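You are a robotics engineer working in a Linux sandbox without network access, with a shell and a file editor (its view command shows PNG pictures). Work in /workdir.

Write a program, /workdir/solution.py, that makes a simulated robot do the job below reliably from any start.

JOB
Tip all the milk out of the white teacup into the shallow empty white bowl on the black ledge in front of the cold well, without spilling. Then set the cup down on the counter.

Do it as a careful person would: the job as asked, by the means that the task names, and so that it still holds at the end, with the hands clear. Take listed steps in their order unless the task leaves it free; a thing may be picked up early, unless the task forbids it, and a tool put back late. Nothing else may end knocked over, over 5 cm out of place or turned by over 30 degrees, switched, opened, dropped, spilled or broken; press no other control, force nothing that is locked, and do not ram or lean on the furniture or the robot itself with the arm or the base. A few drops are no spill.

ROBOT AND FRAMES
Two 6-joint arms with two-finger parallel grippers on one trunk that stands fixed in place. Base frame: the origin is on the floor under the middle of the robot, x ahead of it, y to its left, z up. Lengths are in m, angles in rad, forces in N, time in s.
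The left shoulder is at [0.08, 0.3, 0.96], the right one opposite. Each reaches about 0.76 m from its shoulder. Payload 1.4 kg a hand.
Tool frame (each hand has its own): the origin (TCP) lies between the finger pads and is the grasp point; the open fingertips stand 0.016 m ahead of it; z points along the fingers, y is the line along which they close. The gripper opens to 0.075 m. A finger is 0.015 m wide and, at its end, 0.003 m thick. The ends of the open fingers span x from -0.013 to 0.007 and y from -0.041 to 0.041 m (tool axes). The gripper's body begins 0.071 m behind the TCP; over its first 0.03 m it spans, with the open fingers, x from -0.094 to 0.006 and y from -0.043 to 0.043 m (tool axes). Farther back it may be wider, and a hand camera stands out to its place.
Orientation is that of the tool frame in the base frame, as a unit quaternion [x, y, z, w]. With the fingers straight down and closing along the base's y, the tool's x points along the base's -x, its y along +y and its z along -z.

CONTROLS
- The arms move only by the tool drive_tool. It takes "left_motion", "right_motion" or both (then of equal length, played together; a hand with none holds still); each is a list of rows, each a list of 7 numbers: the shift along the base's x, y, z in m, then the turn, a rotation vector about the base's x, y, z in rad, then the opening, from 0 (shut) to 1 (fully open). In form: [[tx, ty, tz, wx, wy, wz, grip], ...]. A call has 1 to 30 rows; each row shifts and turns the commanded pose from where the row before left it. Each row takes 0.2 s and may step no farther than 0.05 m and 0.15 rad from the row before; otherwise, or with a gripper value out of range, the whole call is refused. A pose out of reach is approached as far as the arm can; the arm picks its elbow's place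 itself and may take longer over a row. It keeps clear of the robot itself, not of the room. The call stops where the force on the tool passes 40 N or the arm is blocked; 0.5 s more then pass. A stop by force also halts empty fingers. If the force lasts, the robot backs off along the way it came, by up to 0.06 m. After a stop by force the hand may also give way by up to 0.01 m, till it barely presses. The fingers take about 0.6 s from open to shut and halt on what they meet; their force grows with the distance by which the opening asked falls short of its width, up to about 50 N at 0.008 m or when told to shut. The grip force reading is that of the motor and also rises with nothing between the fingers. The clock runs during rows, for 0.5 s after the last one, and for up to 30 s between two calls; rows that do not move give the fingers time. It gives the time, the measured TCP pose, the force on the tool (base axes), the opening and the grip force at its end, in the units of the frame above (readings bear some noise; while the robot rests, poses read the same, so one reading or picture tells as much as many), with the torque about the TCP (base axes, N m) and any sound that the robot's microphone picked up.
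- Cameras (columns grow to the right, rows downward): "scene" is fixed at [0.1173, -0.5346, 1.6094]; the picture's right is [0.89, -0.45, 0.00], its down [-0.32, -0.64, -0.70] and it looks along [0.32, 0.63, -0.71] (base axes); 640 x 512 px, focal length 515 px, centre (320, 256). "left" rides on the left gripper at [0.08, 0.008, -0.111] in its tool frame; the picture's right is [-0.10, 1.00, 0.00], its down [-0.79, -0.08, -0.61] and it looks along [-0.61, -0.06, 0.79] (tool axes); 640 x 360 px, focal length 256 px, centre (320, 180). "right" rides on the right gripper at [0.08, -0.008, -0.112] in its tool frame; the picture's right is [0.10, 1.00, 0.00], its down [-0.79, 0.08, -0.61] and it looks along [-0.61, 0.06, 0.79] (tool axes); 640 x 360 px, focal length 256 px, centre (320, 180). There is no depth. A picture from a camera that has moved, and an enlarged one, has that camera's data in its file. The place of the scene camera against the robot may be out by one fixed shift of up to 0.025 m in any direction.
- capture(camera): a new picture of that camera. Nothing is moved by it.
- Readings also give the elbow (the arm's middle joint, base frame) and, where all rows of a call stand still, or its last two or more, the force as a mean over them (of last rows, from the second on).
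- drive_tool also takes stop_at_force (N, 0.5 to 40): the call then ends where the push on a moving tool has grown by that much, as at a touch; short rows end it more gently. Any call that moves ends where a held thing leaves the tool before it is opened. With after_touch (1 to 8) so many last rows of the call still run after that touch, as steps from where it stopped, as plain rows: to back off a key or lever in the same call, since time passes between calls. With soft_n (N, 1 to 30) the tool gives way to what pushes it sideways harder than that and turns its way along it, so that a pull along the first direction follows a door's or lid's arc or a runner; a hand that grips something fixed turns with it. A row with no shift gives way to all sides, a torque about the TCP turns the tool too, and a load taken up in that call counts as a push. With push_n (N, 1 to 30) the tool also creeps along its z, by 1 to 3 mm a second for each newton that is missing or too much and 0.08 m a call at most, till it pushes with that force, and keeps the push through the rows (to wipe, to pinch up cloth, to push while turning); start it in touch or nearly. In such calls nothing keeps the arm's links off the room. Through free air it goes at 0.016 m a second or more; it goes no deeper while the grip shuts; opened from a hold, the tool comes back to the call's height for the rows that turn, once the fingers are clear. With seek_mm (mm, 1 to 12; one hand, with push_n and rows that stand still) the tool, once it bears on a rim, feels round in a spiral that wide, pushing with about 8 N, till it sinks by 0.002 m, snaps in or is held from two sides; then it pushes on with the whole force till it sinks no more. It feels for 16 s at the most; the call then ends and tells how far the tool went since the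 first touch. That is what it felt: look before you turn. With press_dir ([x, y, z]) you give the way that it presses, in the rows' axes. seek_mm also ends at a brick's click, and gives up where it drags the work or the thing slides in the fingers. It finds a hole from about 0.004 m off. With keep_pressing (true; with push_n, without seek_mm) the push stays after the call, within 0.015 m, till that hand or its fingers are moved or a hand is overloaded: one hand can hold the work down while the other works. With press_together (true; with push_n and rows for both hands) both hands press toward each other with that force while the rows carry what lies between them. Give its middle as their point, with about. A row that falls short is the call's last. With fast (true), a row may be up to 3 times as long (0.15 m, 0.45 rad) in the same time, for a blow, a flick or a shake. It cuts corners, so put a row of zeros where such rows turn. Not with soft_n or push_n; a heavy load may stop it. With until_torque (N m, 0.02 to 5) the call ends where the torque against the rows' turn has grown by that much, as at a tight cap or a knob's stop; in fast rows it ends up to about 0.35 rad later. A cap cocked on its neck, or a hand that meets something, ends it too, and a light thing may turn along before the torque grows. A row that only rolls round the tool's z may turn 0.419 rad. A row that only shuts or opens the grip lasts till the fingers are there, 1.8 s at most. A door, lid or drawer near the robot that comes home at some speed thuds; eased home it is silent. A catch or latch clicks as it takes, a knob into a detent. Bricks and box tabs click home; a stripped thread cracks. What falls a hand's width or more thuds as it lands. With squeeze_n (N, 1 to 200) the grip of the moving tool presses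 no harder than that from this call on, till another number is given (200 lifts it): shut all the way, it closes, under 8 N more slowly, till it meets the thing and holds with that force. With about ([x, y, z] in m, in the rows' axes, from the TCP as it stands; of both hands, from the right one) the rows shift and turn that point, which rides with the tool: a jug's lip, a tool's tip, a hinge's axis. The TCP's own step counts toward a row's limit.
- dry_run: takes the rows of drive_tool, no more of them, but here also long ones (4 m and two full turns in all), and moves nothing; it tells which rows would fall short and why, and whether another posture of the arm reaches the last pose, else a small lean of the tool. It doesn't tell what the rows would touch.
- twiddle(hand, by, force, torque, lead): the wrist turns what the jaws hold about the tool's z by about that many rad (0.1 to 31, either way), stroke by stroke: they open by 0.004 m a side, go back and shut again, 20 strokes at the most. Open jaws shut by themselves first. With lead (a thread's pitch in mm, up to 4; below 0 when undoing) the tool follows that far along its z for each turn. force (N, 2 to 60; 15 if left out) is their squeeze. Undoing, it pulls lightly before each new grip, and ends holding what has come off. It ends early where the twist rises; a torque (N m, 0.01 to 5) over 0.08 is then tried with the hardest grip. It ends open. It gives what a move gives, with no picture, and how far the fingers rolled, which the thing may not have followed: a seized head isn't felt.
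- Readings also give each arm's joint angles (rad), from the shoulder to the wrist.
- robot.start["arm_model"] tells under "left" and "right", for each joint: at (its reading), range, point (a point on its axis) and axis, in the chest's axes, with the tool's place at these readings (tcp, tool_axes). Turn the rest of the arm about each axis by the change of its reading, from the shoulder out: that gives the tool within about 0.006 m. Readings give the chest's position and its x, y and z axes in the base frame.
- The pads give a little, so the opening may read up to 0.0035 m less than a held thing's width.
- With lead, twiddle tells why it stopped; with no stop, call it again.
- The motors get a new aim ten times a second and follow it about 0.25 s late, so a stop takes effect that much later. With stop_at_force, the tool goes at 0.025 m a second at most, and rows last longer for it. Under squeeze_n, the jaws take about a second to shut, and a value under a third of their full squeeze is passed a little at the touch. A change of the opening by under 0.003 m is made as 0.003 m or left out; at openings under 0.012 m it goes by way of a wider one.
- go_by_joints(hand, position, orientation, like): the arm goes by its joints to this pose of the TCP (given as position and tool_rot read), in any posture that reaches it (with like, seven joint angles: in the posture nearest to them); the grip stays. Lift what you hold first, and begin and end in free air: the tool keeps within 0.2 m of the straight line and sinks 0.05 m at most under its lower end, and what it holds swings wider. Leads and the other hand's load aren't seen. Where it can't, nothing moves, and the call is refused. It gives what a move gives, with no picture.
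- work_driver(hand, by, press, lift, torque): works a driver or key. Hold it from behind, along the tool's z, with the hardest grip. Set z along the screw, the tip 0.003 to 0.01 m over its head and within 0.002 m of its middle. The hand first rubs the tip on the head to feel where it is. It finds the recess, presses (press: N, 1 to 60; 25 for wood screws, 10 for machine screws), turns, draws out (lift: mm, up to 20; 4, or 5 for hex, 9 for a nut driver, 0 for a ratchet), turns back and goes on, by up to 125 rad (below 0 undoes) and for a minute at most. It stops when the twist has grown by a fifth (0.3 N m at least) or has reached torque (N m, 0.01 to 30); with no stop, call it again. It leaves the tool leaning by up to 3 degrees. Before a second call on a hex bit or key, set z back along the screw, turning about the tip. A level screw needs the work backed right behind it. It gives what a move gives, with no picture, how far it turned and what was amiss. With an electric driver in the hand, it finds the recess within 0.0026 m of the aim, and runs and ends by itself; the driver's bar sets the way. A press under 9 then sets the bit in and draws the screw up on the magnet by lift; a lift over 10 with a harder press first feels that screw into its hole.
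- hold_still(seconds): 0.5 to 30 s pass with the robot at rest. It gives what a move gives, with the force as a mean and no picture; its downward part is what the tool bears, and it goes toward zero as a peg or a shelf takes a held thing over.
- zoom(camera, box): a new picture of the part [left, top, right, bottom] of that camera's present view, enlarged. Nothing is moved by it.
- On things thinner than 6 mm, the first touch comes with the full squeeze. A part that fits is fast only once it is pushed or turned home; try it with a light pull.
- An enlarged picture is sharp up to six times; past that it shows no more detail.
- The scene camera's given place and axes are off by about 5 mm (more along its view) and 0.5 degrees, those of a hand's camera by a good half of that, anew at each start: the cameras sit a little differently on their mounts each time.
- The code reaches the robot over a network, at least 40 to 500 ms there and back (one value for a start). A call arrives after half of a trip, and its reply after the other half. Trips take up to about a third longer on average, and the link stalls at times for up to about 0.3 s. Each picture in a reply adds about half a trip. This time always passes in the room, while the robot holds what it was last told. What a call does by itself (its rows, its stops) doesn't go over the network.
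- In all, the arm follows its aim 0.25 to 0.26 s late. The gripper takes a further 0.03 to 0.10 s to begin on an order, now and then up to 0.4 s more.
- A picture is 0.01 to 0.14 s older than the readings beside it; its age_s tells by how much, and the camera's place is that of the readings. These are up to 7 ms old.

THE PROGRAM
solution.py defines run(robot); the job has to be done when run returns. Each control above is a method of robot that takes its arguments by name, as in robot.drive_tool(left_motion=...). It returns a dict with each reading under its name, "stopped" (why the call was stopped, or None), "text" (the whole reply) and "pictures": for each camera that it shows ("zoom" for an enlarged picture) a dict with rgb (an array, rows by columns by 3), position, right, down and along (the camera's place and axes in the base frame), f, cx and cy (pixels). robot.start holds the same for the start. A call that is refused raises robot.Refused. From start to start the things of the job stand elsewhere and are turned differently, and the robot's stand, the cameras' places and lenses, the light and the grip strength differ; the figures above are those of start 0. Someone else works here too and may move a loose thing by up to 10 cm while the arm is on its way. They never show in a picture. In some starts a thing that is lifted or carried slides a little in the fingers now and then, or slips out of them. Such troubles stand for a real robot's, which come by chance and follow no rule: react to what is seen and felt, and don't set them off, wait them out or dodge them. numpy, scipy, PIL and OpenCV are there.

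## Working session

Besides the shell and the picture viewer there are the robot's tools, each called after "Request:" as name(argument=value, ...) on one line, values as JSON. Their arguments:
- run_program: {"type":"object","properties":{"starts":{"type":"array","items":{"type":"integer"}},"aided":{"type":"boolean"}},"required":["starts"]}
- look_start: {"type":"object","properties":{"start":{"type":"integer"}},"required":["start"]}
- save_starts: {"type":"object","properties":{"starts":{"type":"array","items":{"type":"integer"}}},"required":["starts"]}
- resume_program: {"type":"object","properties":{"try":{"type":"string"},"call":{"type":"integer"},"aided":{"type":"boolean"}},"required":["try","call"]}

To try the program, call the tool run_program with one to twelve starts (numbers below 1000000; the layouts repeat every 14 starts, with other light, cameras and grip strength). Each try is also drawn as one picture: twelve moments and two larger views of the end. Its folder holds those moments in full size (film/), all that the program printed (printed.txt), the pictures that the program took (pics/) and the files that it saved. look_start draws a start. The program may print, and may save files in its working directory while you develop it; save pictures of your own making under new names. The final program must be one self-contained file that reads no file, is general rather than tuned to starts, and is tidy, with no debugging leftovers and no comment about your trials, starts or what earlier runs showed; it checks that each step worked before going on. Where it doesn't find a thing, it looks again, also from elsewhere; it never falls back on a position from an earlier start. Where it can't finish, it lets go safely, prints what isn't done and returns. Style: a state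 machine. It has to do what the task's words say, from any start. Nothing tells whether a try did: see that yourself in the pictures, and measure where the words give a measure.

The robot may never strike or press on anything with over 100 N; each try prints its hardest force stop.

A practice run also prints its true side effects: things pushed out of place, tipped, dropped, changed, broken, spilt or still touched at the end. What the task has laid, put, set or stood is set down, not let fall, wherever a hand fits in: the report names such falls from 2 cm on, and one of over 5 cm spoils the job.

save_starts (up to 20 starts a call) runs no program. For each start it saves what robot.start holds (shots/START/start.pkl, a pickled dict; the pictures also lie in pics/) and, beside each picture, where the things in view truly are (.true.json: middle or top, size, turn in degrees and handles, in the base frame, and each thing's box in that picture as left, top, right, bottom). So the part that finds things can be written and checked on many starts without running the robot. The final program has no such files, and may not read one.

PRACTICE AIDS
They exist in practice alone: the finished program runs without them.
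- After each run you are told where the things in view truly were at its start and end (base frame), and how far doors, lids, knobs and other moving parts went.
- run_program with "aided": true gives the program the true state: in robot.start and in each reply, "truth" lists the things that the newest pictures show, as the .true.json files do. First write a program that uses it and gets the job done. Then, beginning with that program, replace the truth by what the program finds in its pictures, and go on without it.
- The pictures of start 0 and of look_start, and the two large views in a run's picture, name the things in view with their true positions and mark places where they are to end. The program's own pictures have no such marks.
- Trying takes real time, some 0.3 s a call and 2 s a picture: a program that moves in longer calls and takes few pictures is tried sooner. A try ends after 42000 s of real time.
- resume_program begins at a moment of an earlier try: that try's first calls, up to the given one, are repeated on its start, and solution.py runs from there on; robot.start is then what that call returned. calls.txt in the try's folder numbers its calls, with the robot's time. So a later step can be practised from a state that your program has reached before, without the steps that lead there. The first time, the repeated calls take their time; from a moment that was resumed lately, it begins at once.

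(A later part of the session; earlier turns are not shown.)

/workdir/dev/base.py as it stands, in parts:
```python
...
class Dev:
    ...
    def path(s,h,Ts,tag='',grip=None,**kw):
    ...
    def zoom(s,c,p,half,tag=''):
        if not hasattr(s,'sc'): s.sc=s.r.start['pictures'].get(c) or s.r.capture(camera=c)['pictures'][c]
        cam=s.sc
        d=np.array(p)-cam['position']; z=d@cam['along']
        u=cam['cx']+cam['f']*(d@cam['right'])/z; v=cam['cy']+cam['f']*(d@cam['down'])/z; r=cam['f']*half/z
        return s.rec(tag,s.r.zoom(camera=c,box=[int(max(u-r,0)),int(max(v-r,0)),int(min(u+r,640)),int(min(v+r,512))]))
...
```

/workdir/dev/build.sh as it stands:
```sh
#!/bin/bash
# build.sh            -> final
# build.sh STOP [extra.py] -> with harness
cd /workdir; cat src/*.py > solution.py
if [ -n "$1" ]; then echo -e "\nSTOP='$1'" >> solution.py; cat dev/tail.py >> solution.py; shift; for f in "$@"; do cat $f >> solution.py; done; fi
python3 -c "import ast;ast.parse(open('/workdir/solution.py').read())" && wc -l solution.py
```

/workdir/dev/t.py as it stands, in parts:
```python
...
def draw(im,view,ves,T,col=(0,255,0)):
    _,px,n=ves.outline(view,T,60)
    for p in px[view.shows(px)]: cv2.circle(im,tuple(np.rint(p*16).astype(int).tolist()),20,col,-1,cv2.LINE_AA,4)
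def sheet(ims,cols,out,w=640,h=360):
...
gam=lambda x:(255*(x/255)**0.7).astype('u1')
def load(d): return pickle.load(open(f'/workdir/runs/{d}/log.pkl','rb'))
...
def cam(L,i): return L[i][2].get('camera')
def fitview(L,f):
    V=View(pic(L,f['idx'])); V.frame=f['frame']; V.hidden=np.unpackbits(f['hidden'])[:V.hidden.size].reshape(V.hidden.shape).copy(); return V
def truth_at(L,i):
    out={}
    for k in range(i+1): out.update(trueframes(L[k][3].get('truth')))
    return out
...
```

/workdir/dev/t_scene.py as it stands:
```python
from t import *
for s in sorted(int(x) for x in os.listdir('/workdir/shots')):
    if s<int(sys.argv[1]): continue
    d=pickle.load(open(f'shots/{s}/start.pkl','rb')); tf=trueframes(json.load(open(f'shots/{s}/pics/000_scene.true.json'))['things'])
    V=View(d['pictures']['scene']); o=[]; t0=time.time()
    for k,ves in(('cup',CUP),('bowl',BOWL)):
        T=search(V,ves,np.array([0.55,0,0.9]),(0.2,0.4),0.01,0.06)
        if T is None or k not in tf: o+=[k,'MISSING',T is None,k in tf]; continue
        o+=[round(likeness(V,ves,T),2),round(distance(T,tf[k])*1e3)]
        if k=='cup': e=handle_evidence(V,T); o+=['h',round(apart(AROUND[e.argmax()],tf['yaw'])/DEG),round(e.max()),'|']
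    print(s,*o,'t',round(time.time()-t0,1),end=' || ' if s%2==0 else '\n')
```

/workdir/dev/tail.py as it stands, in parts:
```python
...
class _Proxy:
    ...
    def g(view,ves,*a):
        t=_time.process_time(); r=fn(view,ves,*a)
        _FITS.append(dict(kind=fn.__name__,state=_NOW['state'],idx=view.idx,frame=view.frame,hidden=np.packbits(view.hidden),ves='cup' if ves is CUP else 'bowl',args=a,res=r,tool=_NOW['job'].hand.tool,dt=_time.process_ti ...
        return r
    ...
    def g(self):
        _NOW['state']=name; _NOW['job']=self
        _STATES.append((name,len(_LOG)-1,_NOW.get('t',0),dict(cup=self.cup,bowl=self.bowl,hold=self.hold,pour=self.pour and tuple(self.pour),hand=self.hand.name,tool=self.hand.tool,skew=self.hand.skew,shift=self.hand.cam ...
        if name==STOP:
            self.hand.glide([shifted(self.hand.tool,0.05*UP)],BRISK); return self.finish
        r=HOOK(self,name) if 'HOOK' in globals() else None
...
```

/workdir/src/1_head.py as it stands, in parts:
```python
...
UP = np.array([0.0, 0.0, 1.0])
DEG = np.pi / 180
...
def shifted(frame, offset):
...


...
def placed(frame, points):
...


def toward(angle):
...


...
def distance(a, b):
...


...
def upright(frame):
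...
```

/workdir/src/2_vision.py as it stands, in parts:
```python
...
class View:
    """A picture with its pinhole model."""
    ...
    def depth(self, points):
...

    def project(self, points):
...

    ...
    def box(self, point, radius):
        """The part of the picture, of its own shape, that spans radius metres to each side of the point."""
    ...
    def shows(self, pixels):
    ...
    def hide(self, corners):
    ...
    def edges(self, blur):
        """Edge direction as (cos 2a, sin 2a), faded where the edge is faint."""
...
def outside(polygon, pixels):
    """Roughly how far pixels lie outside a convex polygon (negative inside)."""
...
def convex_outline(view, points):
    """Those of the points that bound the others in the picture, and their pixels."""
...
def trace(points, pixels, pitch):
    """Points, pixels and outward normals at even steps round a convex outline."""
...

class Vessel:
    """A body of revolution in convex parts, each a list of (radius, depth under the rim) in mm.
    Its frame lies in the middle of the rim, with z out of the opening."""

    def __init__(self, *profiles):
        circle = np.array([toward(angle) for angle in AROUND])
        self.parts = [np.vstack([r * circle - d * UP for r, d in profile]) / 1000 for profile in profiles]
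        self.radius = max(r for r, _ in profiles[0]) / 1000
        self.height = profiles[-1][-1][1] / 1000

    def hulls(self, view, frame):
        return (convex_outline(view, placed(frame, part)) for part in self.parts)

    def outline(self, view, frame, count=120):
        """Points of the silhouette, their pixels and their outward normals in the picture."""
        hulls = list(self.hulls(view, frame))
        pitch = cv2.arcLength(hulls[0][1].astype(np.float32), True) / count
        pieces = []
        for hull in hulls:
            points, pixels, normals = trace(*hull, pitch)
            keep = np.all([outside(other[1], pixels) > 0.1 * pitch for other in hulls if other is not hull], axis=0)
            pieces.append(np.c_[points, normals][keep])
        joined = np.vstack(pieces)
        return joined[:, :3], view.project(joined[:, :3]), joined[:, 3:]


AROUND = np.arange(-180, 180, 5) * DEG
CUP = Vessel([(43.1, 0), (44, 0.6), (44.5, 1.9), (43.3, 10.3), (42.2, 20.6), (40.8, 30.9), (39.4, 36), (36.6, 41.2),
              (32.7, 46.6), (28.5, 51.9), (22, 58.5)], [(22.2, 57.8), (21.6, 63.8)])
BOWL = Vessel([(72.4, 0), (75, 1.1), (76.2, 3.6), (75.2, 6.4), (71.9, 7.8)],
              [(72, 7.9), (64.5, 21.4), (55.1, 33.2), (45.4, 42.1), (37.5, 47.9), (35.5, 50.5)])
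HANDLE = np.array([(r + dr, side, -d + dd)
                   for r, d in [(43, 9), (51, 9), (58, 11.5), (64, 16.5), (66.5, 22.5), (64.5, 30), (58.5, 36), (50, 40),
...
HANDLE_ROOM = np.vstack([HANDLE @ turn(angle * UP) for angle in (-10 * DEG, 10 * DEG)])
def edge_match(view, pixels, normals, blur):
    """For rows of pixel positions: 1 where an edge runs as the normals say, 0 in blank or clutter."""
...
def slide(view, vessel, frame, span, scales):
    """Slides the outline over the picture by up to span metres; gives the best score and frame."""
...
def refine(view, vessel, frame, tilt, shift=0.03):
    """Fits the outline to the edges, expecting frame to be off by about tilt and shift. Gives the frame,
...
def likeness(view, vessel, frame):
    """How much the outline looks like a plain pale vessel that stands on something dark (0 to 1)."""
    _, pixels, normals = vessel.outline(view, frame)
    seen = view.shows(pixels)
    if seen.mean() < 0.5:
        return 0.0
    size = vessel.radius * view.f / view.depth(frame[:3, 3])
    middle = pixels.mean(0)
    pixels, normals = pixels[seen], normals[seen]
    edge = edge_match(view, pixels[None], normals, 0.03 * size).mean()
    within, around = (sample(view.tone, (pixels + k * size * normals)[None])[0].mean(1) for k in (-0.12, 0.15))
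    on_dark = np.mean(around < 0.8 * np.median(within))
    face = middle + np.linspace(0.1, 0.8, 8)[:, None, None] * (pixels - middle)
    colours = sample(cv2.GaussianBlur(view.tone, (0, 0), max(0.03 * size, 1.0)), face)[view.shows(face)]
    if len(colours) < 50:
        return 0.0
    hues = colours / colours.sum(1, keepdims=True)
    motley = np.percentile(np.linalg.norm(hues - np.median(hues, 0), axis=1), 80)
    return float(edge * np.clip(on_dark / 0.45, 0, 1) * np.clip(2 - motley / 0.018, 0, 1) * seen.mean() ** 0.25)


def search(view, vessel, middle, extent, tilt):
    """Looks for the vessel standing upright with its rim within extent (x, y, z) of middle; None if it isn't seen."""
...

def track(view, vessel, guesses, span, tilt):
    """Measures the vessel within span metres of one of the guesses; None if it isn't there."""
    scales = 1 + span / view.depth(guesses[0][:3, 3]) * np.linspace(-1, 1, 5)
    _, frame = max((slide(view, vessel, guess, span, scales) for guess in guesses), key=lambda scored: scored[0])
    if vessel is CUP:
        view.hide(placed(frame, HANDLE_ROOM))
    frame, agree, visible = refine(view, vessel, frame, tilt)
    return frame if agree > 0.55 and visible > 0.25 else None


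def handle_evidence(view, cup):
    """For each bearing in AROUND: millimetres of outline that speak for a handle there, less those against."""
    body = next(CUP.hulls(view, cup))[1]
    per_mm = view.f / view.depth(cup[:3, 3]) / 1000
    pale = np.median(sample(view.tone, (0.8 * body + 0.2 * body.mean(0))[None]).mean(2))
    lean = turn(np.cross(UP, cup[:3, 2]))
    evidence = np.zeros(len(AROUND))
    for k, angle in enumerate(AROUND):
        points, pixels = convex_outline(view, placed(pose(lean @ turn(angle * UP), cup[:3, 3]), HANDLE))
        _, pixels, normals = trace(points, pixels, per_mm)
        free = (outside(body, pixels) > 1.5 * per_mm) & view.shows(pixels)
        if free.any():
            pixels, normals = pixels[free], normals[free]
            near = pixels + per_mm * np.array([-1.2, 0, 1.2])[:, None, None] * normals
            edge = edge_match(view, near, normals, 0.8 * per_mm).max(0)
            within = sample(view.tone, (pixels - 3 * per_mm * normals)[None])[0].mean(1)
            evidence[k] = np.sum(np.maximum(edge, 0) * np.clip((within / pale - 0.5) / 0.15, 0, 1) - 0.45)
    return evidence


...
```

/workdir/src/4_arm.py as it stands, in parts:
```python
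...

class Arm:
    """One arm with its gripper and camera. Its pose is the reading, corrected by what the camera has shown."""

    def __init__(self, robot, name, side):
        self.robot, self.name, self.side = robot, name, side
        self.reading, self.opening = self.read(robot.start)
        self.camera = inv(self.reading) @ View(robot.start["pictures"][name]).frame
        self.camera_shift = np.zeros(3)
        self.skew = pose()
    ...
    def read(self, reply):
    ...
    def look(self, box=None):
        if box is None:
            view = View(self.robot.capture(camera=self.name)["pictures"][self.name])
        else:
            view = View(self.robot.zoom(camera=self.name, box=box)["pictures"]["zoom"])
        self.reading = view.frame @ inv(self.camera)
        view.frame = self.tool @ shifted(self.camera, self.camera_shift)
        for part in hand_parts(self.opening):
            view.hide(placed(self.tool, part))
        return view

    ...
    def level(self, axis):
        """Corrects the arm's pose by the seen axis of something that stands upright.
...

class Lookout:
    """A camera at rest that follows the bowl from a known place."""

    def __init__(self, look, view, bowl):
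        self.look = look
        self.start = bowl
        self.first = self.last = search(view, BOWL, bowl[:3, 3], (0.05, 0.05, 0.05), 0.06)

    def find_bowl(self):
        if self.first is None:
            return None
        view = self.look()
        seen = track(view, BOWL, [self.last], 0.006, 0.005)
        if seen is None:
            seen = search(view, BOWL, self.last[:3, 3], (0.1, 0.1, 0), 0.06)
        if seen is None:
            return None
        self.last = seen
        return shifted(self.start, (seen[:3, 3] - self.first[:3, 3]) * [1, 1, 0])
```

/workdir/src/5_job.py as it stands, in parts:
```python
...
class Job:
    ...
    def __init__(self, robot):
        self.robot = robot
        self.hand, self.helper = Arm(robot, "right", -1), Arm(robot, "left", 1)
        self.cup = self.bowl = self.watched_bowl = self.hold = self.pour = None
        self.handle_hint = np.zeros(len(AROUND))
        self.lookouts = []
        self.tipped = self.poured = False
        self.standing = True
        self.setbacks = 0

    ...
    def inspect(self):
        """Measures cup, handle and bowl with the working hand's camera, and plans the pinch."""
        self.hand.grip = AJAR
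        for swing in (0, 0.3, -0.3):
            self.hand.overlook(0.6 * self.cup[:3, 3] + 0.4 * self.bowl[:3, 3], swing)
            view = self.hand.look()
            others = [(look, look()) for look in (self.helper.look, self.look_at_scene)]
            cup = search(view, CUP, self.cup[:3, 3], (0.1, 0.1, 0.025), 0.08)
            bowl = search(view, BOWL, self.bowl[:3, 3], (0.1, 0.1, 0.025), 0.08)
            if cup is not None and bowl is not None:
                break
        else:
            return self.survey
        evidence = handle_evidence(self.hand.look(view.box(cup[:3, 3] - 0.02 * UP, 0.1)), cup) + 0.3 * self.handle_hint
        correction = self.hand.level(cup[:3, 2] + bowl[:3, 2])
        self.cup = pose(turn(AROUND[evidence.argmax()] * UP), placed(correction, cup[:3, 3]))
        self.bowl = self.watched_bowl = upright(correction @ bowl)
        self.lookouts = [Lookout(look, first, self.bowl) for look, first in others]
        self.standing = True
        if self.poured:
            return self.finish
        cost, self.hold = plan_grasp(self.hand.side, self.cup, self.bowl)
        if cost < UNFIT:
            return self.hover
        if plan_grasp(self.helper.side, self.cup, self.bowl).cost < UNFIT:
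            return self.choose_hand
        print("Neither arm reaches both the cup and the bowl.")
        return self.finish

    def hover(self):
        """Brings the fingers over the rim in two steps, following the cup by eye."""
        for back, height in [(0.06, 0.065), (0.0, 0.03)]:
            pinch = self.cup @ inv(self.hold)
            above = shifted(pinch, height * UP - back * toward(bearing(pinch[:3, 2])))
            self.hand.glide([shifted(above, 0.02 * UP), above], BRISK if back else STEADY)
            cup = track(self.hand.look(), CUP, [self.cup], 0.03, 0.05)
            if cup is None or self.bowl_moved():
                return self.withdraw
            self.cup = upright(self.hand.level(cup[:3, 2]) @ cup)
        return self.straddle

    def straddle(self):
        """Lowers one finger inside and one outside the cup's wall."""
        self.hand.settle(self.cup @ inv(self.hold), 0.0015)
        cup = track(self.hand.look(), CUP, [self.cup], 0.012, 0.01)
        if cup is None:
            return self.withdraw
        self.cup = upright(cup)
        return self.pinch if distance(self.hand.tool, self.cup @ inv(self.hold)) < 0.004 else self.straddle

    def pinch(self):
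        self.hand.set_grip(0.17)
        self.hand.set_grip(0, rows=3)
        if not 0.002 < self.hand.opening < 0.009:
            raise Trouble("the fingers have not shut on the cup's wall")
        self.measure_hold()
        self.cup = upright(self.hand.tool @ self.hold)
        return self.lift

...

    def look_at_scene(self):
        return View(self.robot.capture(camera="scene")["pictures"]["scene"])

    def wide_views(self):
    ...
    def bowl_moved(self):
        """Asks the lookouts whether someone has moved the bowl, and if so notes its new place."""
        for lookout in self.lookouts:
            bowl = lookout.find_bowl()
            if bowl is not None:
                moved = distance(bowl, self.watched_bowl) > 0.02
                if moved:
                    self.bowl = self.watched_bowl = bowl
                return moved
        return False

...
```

View /tmp/s.png

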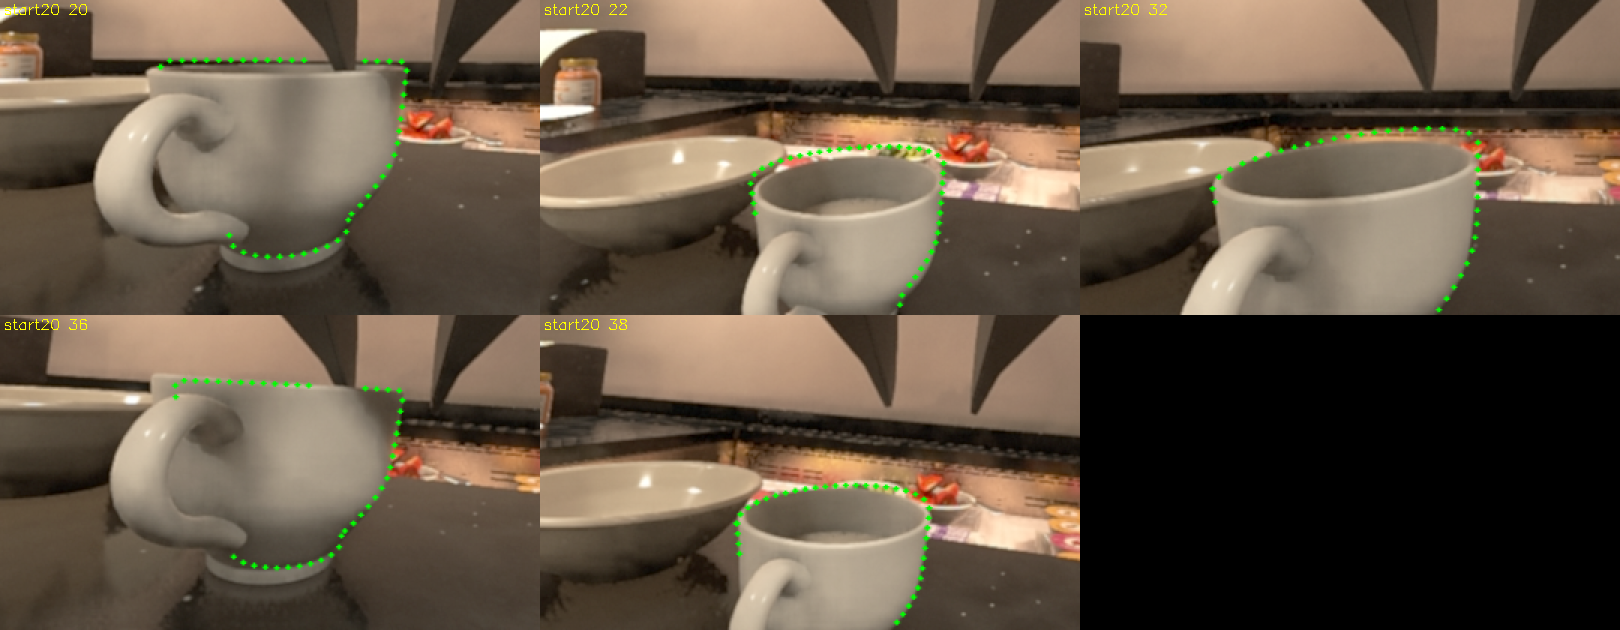

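```bash
cd /workdir && python3 - <<'E'
p='/workdir/src/2_vision.py'; s=open(p).read()
a=s.index("class Vessel"); b=s.index("HANDLE = ")
s=s[:a]+'''class Vessel:
    """A body of revolution with a convex upper and lower part, each a list of (radius, depth under the rim),
    and an opening of the given radius, all in mm. Its frame lies in the middle of the rim, with z out of it."""

    def __init__(self, opening, upper, lower):
        circle = np.array([toward(angle) for angle in AROUND])
        self.parts = [np.vstack([r * circle - d * UP for r, d in profile]) / 1000 for profile in (upper, lower)]
        self.opening = (opening * circle - 0.2 * UP) / 1000
        self.radius = max(r for r, _ in upper) / 1000
        self.height = lower[-1][1] / 1000

    def outline(self, view, frame, count=120, creases=True):
        """Points of the silhouette and of the creases within it, their pixels and their normals in the picture."""
        upper, lower, opening = (convex_outline(view, placed(frame, part)) for part in (*self.parts, self.opening))
        pitch = cv2.arcLength(upper[1].astype(np.float32), True) / count
        top, base, mouth = (np.hstack(trace(*hull, pitch)) for hull in (upper, lower, opening))
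        base = base[outside(upper[1], base[:, 3:5]) > 0.3 * pitch]
        top = top[creases | (outside(lower[1], top[:, 3:5]) > 0.1 * pitch)]
        from_above = (view.eye - frame[:3, 3]) @ frame[:3, 2] > 0
        mouth = mouth[creases & from_above & (outside(upper[1], mouth[:, 3:5]) < -1.8 * pitch * count / 120)]
        points, _, normals = np.split(np.vstack([top, base, mouth]), [3, 5], axis=1)
        return points, view.project(points), normals


AROUND = np.arange(-180, 180, 5) * DEG
CUP = Vessel(41.6, [(43.1, 0), (44, 0.6), (44.5, 1.9), (43.3, 10.3), (42.2, 20.6), (40.8, 30.9), (39.4, 36),
                    (36.6, 41.2), (32.7, 46.6), (28.5, 51.9), (22, 58.5)], [(22.2, 57.8), (21.6, 63.8)])
BOWL = Vessel(71, [(72.4, 0), (75, 1.1), (76.2, 3.6), (75.2, 6.4), (71.9, 7.8)],
              [(72, 7.9), (64.5, 21.4), (55.1, 33.2), (45.4, 42.1), (37.5, 47.9), (35.5, 50.5)])
'''+s[b:]
s=s.replace('''    _, pixels, normals = vessel.outline(view, frame)
    seen = view.shows(pixels)
    if seen.mean() < 0.5:''','''    _, pixels, normals = vessel.outline(view, frame, creases=False)
    seen = view.shows(pixels)
    if seen.mean() < 0.5:''')
s=s.replace("body = next(CUP.hulls(view, cup))[1]","_, body = convex_outline(view, placed(cup, CUP.parts[0]))")
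a=s.index("def track("); b=s.index("def handle_evidence")
s=s[:a]+'''def support(view, vessel, frame):
    """How much of the vessel's outline lies on edges."""
    _, pixels, normals = vessel.outline(view, frame)
    return edge_match(view, pixels[None], normals, 1.0).sum() / 120


def track(view, vessel, guesses, span, tilt):
    """Measures the vessel within span metres of one of the guesses; None if it isn't there."""
    scales = 1 + span / view.depth(guesses[0][:3, 3]) * np.linspace(-1, 1, 7)
    starts = sorted((slide(view, vessel, guess, span, [scale]) for guess, scale in product(guesses, scales)),
                    key=lambda scored: -scored[0])
    if vessel is CUP:
        view.hide(placed(starts[0][1], HANDLE_ROOM))
    fits = [refine(view, vessel, start, tilt) for start in [guesses[0]] + [start for _, start in starts[:5]]]
    frame, agree, visible = max(fits, key=lambda fit: fit[1] * fit[2])
    return frame if agree > 0.55 and visible > 0.25 else None


'''+s[b:]
open(p,'w').write(s)
p='/workdir/src/4_arm.py'; s=open(p).read()
a=s.index("class Lookout")
s=s[:a]+'''class Lookout:
    """A camera at rest that tells how far the bowl has been moved since its first picture."""

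    def __init__(self, look, bowl):
        self.look = look
        self.box = look().box(bowl[:3, 3], 0.25)
        self.first = self.last = search(look(self.box), BOWL, bowl[:3, 3], (0.1, 0.1, 0.05), 0.06)

    def bowl_shift(self):
        """The bowl's level shift, or None if this camera doesn't see it."""
        if self.first is None:
            return None
        view = self.look(self.box)
        seen = track(view, BOWL, [self.last], 0.006, 0.005)
        if seen is None:
            seen = search(view, BOWL, self.last[:3, 3], (0.1, 0.1, 0), 0.06)
        if seen is None:
            return None
        self.last = seen
        before, now, axis = self.first[:3, 3] - view.eye, seen[:3, 3] - view.eye, self.first[:3, 2]
        return (now * (before @ axis) / (now @ axis) - before) * [1, 1, 0]

'''
open(p,'w').write(s)
p='/workdir/src/5_job.py'; s=open(p).read()
s=s.replace('''            view = self.hand.look()
            others = [(look, look()) for look in (self.helper.look, self.look_at_scene)]
''','''            self.lookouts = [Lookout(look, self.bowl) for look in (self.helper.look, self.look_at_scene)]
            self.bowl_shift = np.zeros(3)
            view = self.hand.look()
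''')
s=s.replace('''        self.bowl = self.watched_bowl = upright(correction @ bowl)
        self.lookouts = [Lookout(look, first, self.bowl) for look, first in others]
''','''        self.bowl = upright(correction @ bowl)
''')
s=s.replace("self.cup = self.bowl = self.watched_bowl = self.hold","self.cup = self.bowl = self.hold").replace("        self.lookouts = []\n","        self.lookouts, self.bowl_shift = [], np.zeros(3)\n")
s=s.replace('''            bowl = lookout.find_bowl()
            if bowl is not None:
                moved = distance(bowl, self.watched_bowl) > 0.02
                if moved:
                    self.bowl = self.watched_bowl = bowl
''','''            shift = lookout.bowl_shift()
            if shift is not None:
                moved = np.linalg.norm(shift - self.bowl_shift) > 0.02
                if moved:
                    self.bowl, self.bowl_shift = shifted(self.bowl, shift - self.bowl_shift), shift
''')
s=s.replace('''    def look_at_scene(self):
        return View(self.robot.capture(camera="scene")["pictures"]["scene"])
''','''    def look_at_scene(self, box=None):
        return take_view(self.robot, "scene", box)
''')
s=s.replace("view.box(cup[:3, 3] - 0.02 * UP, 0.1)","view.box(cup[:3, 3] - 0.02 * UP, 0.14)")
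s=s.replace('''            cup = track(self.hand.look(), CUP, [self.cup], 0.03, 0.05)
            if cup is None or self.bowl_moved():''','''            cup = track(self.hand.look(), CUP, [self.cup], 0.4 * height, 0.5 * height)
            if cup is None or self.bowl_moved():''')
s=s.replace('''        self.cup = upright(self.hand.tool @ self.hold)
        return self.lift''','''        self.hand.level((self.hand.tool @ self.hold)[:3, 2])
        self.cup = self.hand.tool @ self.hold
        return self.lift''')
s=s.replace("[self.cup], 0.012, 0.01)","[self.cup], 0.008, 0.03)")
open(p,'w').write(s)
p='/workdir/src/4_arm.py'; s=open(p).read()
s=s.replace('''        if box is None:
            view = View(self.robot.capture(camera=self.name)["pictures"][self.name])
        else:
            view = View(self.robot.zoom(camera=self.name, box=box)["pictures"]["zoom"])
''','''        view = take_view(self.robot, self.name, box)
''')
s=s.replace('''class Arm:''','''def take_view(robot, camera, box=None):
    if box is None:
        return View(robot.capture(camera=camera)["pictures"][camera])
    return View(robot.zoom(camera=camera, box=box)["pictures"]["zoom"])


class Arm:''')
open(p,'w').write(s)
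E
cat > dev/refit.py <<'E'
from t import *
ims=[]; thr=float(sys.argv[1]); n=0
for d in sys.argv[2:]:
    d=os.path.basename(d); L,F,S=load(d)
    for f in F:
        if f['kind']!='track' or f['ves']!='cup': continue
        V=fitview(L,f); tf=truth_at(L,f['idx']); g,span,tilt=f['args']; t0=time.time()
        T=track(V,CUP,g,span,max(tilt,0.03)); dt=time.time()-t0; n+=1
        if T is None: print(d[4:],f['idx'],'NONE'); T=g[0]; ag=0
        else: _,ag,vis=refine(V,CUP,T,0.005)
        if ag<thr:
            print(d[4:],f['idx'],f['state'][:5],np.rint((T[:3,3]-tf['cup'][:3,3])*1e3),T[:2,2]/DEG,'a%.2f v%.2f %.2fs'%(ag,vis,dt))
            im=gam(V.rgb); draw(im,V,CUP,T,(0,255,0) if ag else (255,0,0)); x=60 if cam(L,f['idx'])=='right' else 220; ims.append((im[::-1,::-1][150:,x:x+360],f"{d[4:]} {f['idx']}"))
print(n,'fits')
if ims: sheet(ims[:12],4,'/tmp/s.png',432,252)
E
python3 dev/refit.py 1.1 008_start20; sed -i 's/np.array(\[0.55,0,0.9\]),(0.2,0.4),0.01,0.06/WORK_AREA,(0.2,0.4,0),0.01/' dev/t_scene.py; python3 dev/t_scene.py 0
```

```text
start20 14 hover [3. 1. 6.] [-0.1  0.3] a0.83 v0.66 0.11s
start20 17 hover [2. 5. 8.] [-2.  -2.1] a0.95 v0.59 0.11s
start20 20 strad [2. 3. 8.] [-1.4 -2.4] a0.80 v0.72 0.09s
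start20 22 withd [5. 4. 9.] [-2.  -2.3] a0.85 v0.65 0.11s
start20 29 hover [4. 0. 5.] [ 0.4 -0.1] a0.86 v0.66 0.11s
start20 32 hover [3. 2. 7.] [-0.6 -1. ] a0.89 v0.59 0.11s
start20 36 strad [ 3.  4. 10.] [ 0.3 -4. ] a0.76 v0.72 0.09s
start20 38 withd [2. 9. 8.] [ 1.7 -5.3] a0.91 v0.61 0.10s
start20 45 hover [ 4. -1.  6.] [ 0.5 -0.3] a0.91 v0.67 0.11s
start20 48 hover [5. 2. 7.] [-1.9 -1. ] a0.92 v0.59 0.11s
start20 53 strad [5. 2. 6.] [-1.4  0.3] a0.88 v0.72 0.09s
start20 57 strad [3. 3. 7.] [-1.5 -0.8] a0.90 v0.72 0.09s
12 fits
0 0.89 21 h 1 12 | 0.96 20 t 2.0 || 1 0.91 26 h 0 20 | 0.89 25 t 1.8
2 0.85 29 h 1 28 | 0.97 24 t 2.0 || 3 0.8 27 h 2 22 | 0.96 28 t 2.1
4 0.82 15 h 11 2 | 0.92 16 t 1.8 || 5 0.83 20 h 4 33 | 0.95 21 t 2.0
6 0.89 7 h 3 10 | 0.98 6 t 1.9 || 7 0.89 28 h 3 25 | 0.98 30 t 1.8
8 0.81 3 h 2 3 | 0.86 3 t 2.0 || 9 0.81 19 h 1 2 | 0.79 19 t 1.6
10 0.9 22 h 2 9 | 0.82 21 t 2.0 || 11 0.87 19 h 1 5 | 0.7 11 t 2.1
12 0.9 15 h 0 17 | 0.98 15 t 2.0 || 13 0.9 12 h 2 17 | 0.99 10 t 2.1
14 0.89 26 h 1 11 | 0.97 23 t 1.7 || 15 0.88 30 h 0 25 | 0.97 30 t 2.1
16 0.84 24 h 1 25 | 0.99 20 t 1.9 || 17 0.87 15 h 2 24 | 0.97 17 t 1.9
18 0.71 12 h 1 12 | 0.98 11 t 2.1 || 19 0.84 19 h 4 33 | 0.96 20 t 2.1
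```

View /tmp/s.png

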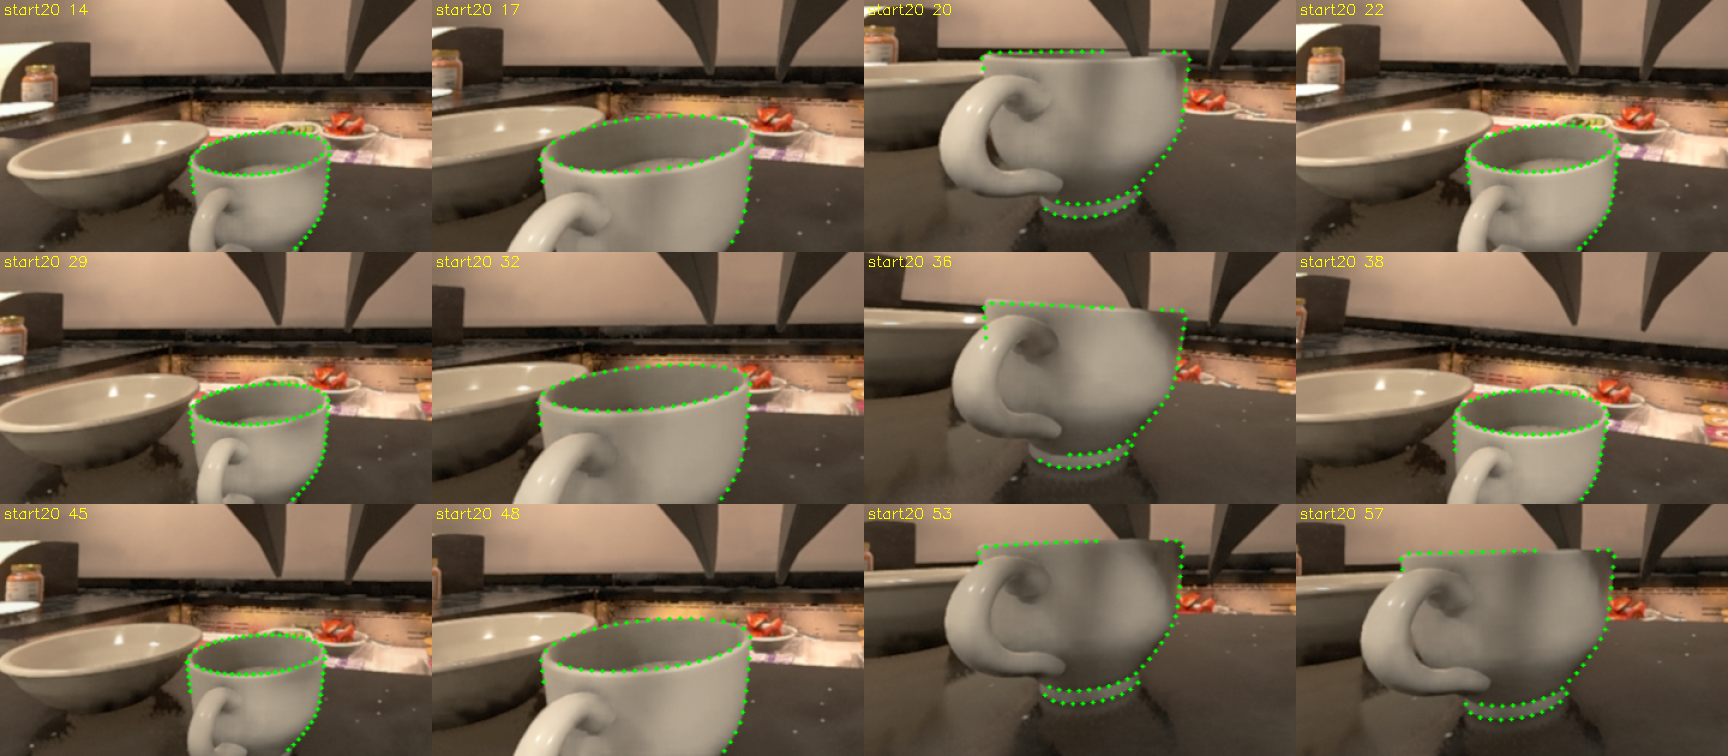

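```bash
cd /workdir && python3 - <<'E'
p='/workdir/src/2_vision.py'; s=open(p).read()
a=s.index("def support("); b=s.index("def track(")
open(p,'w').write(s[:a]+s[b:])
E
dev/build.sh pinch
```

```text
1002 solution.py
```

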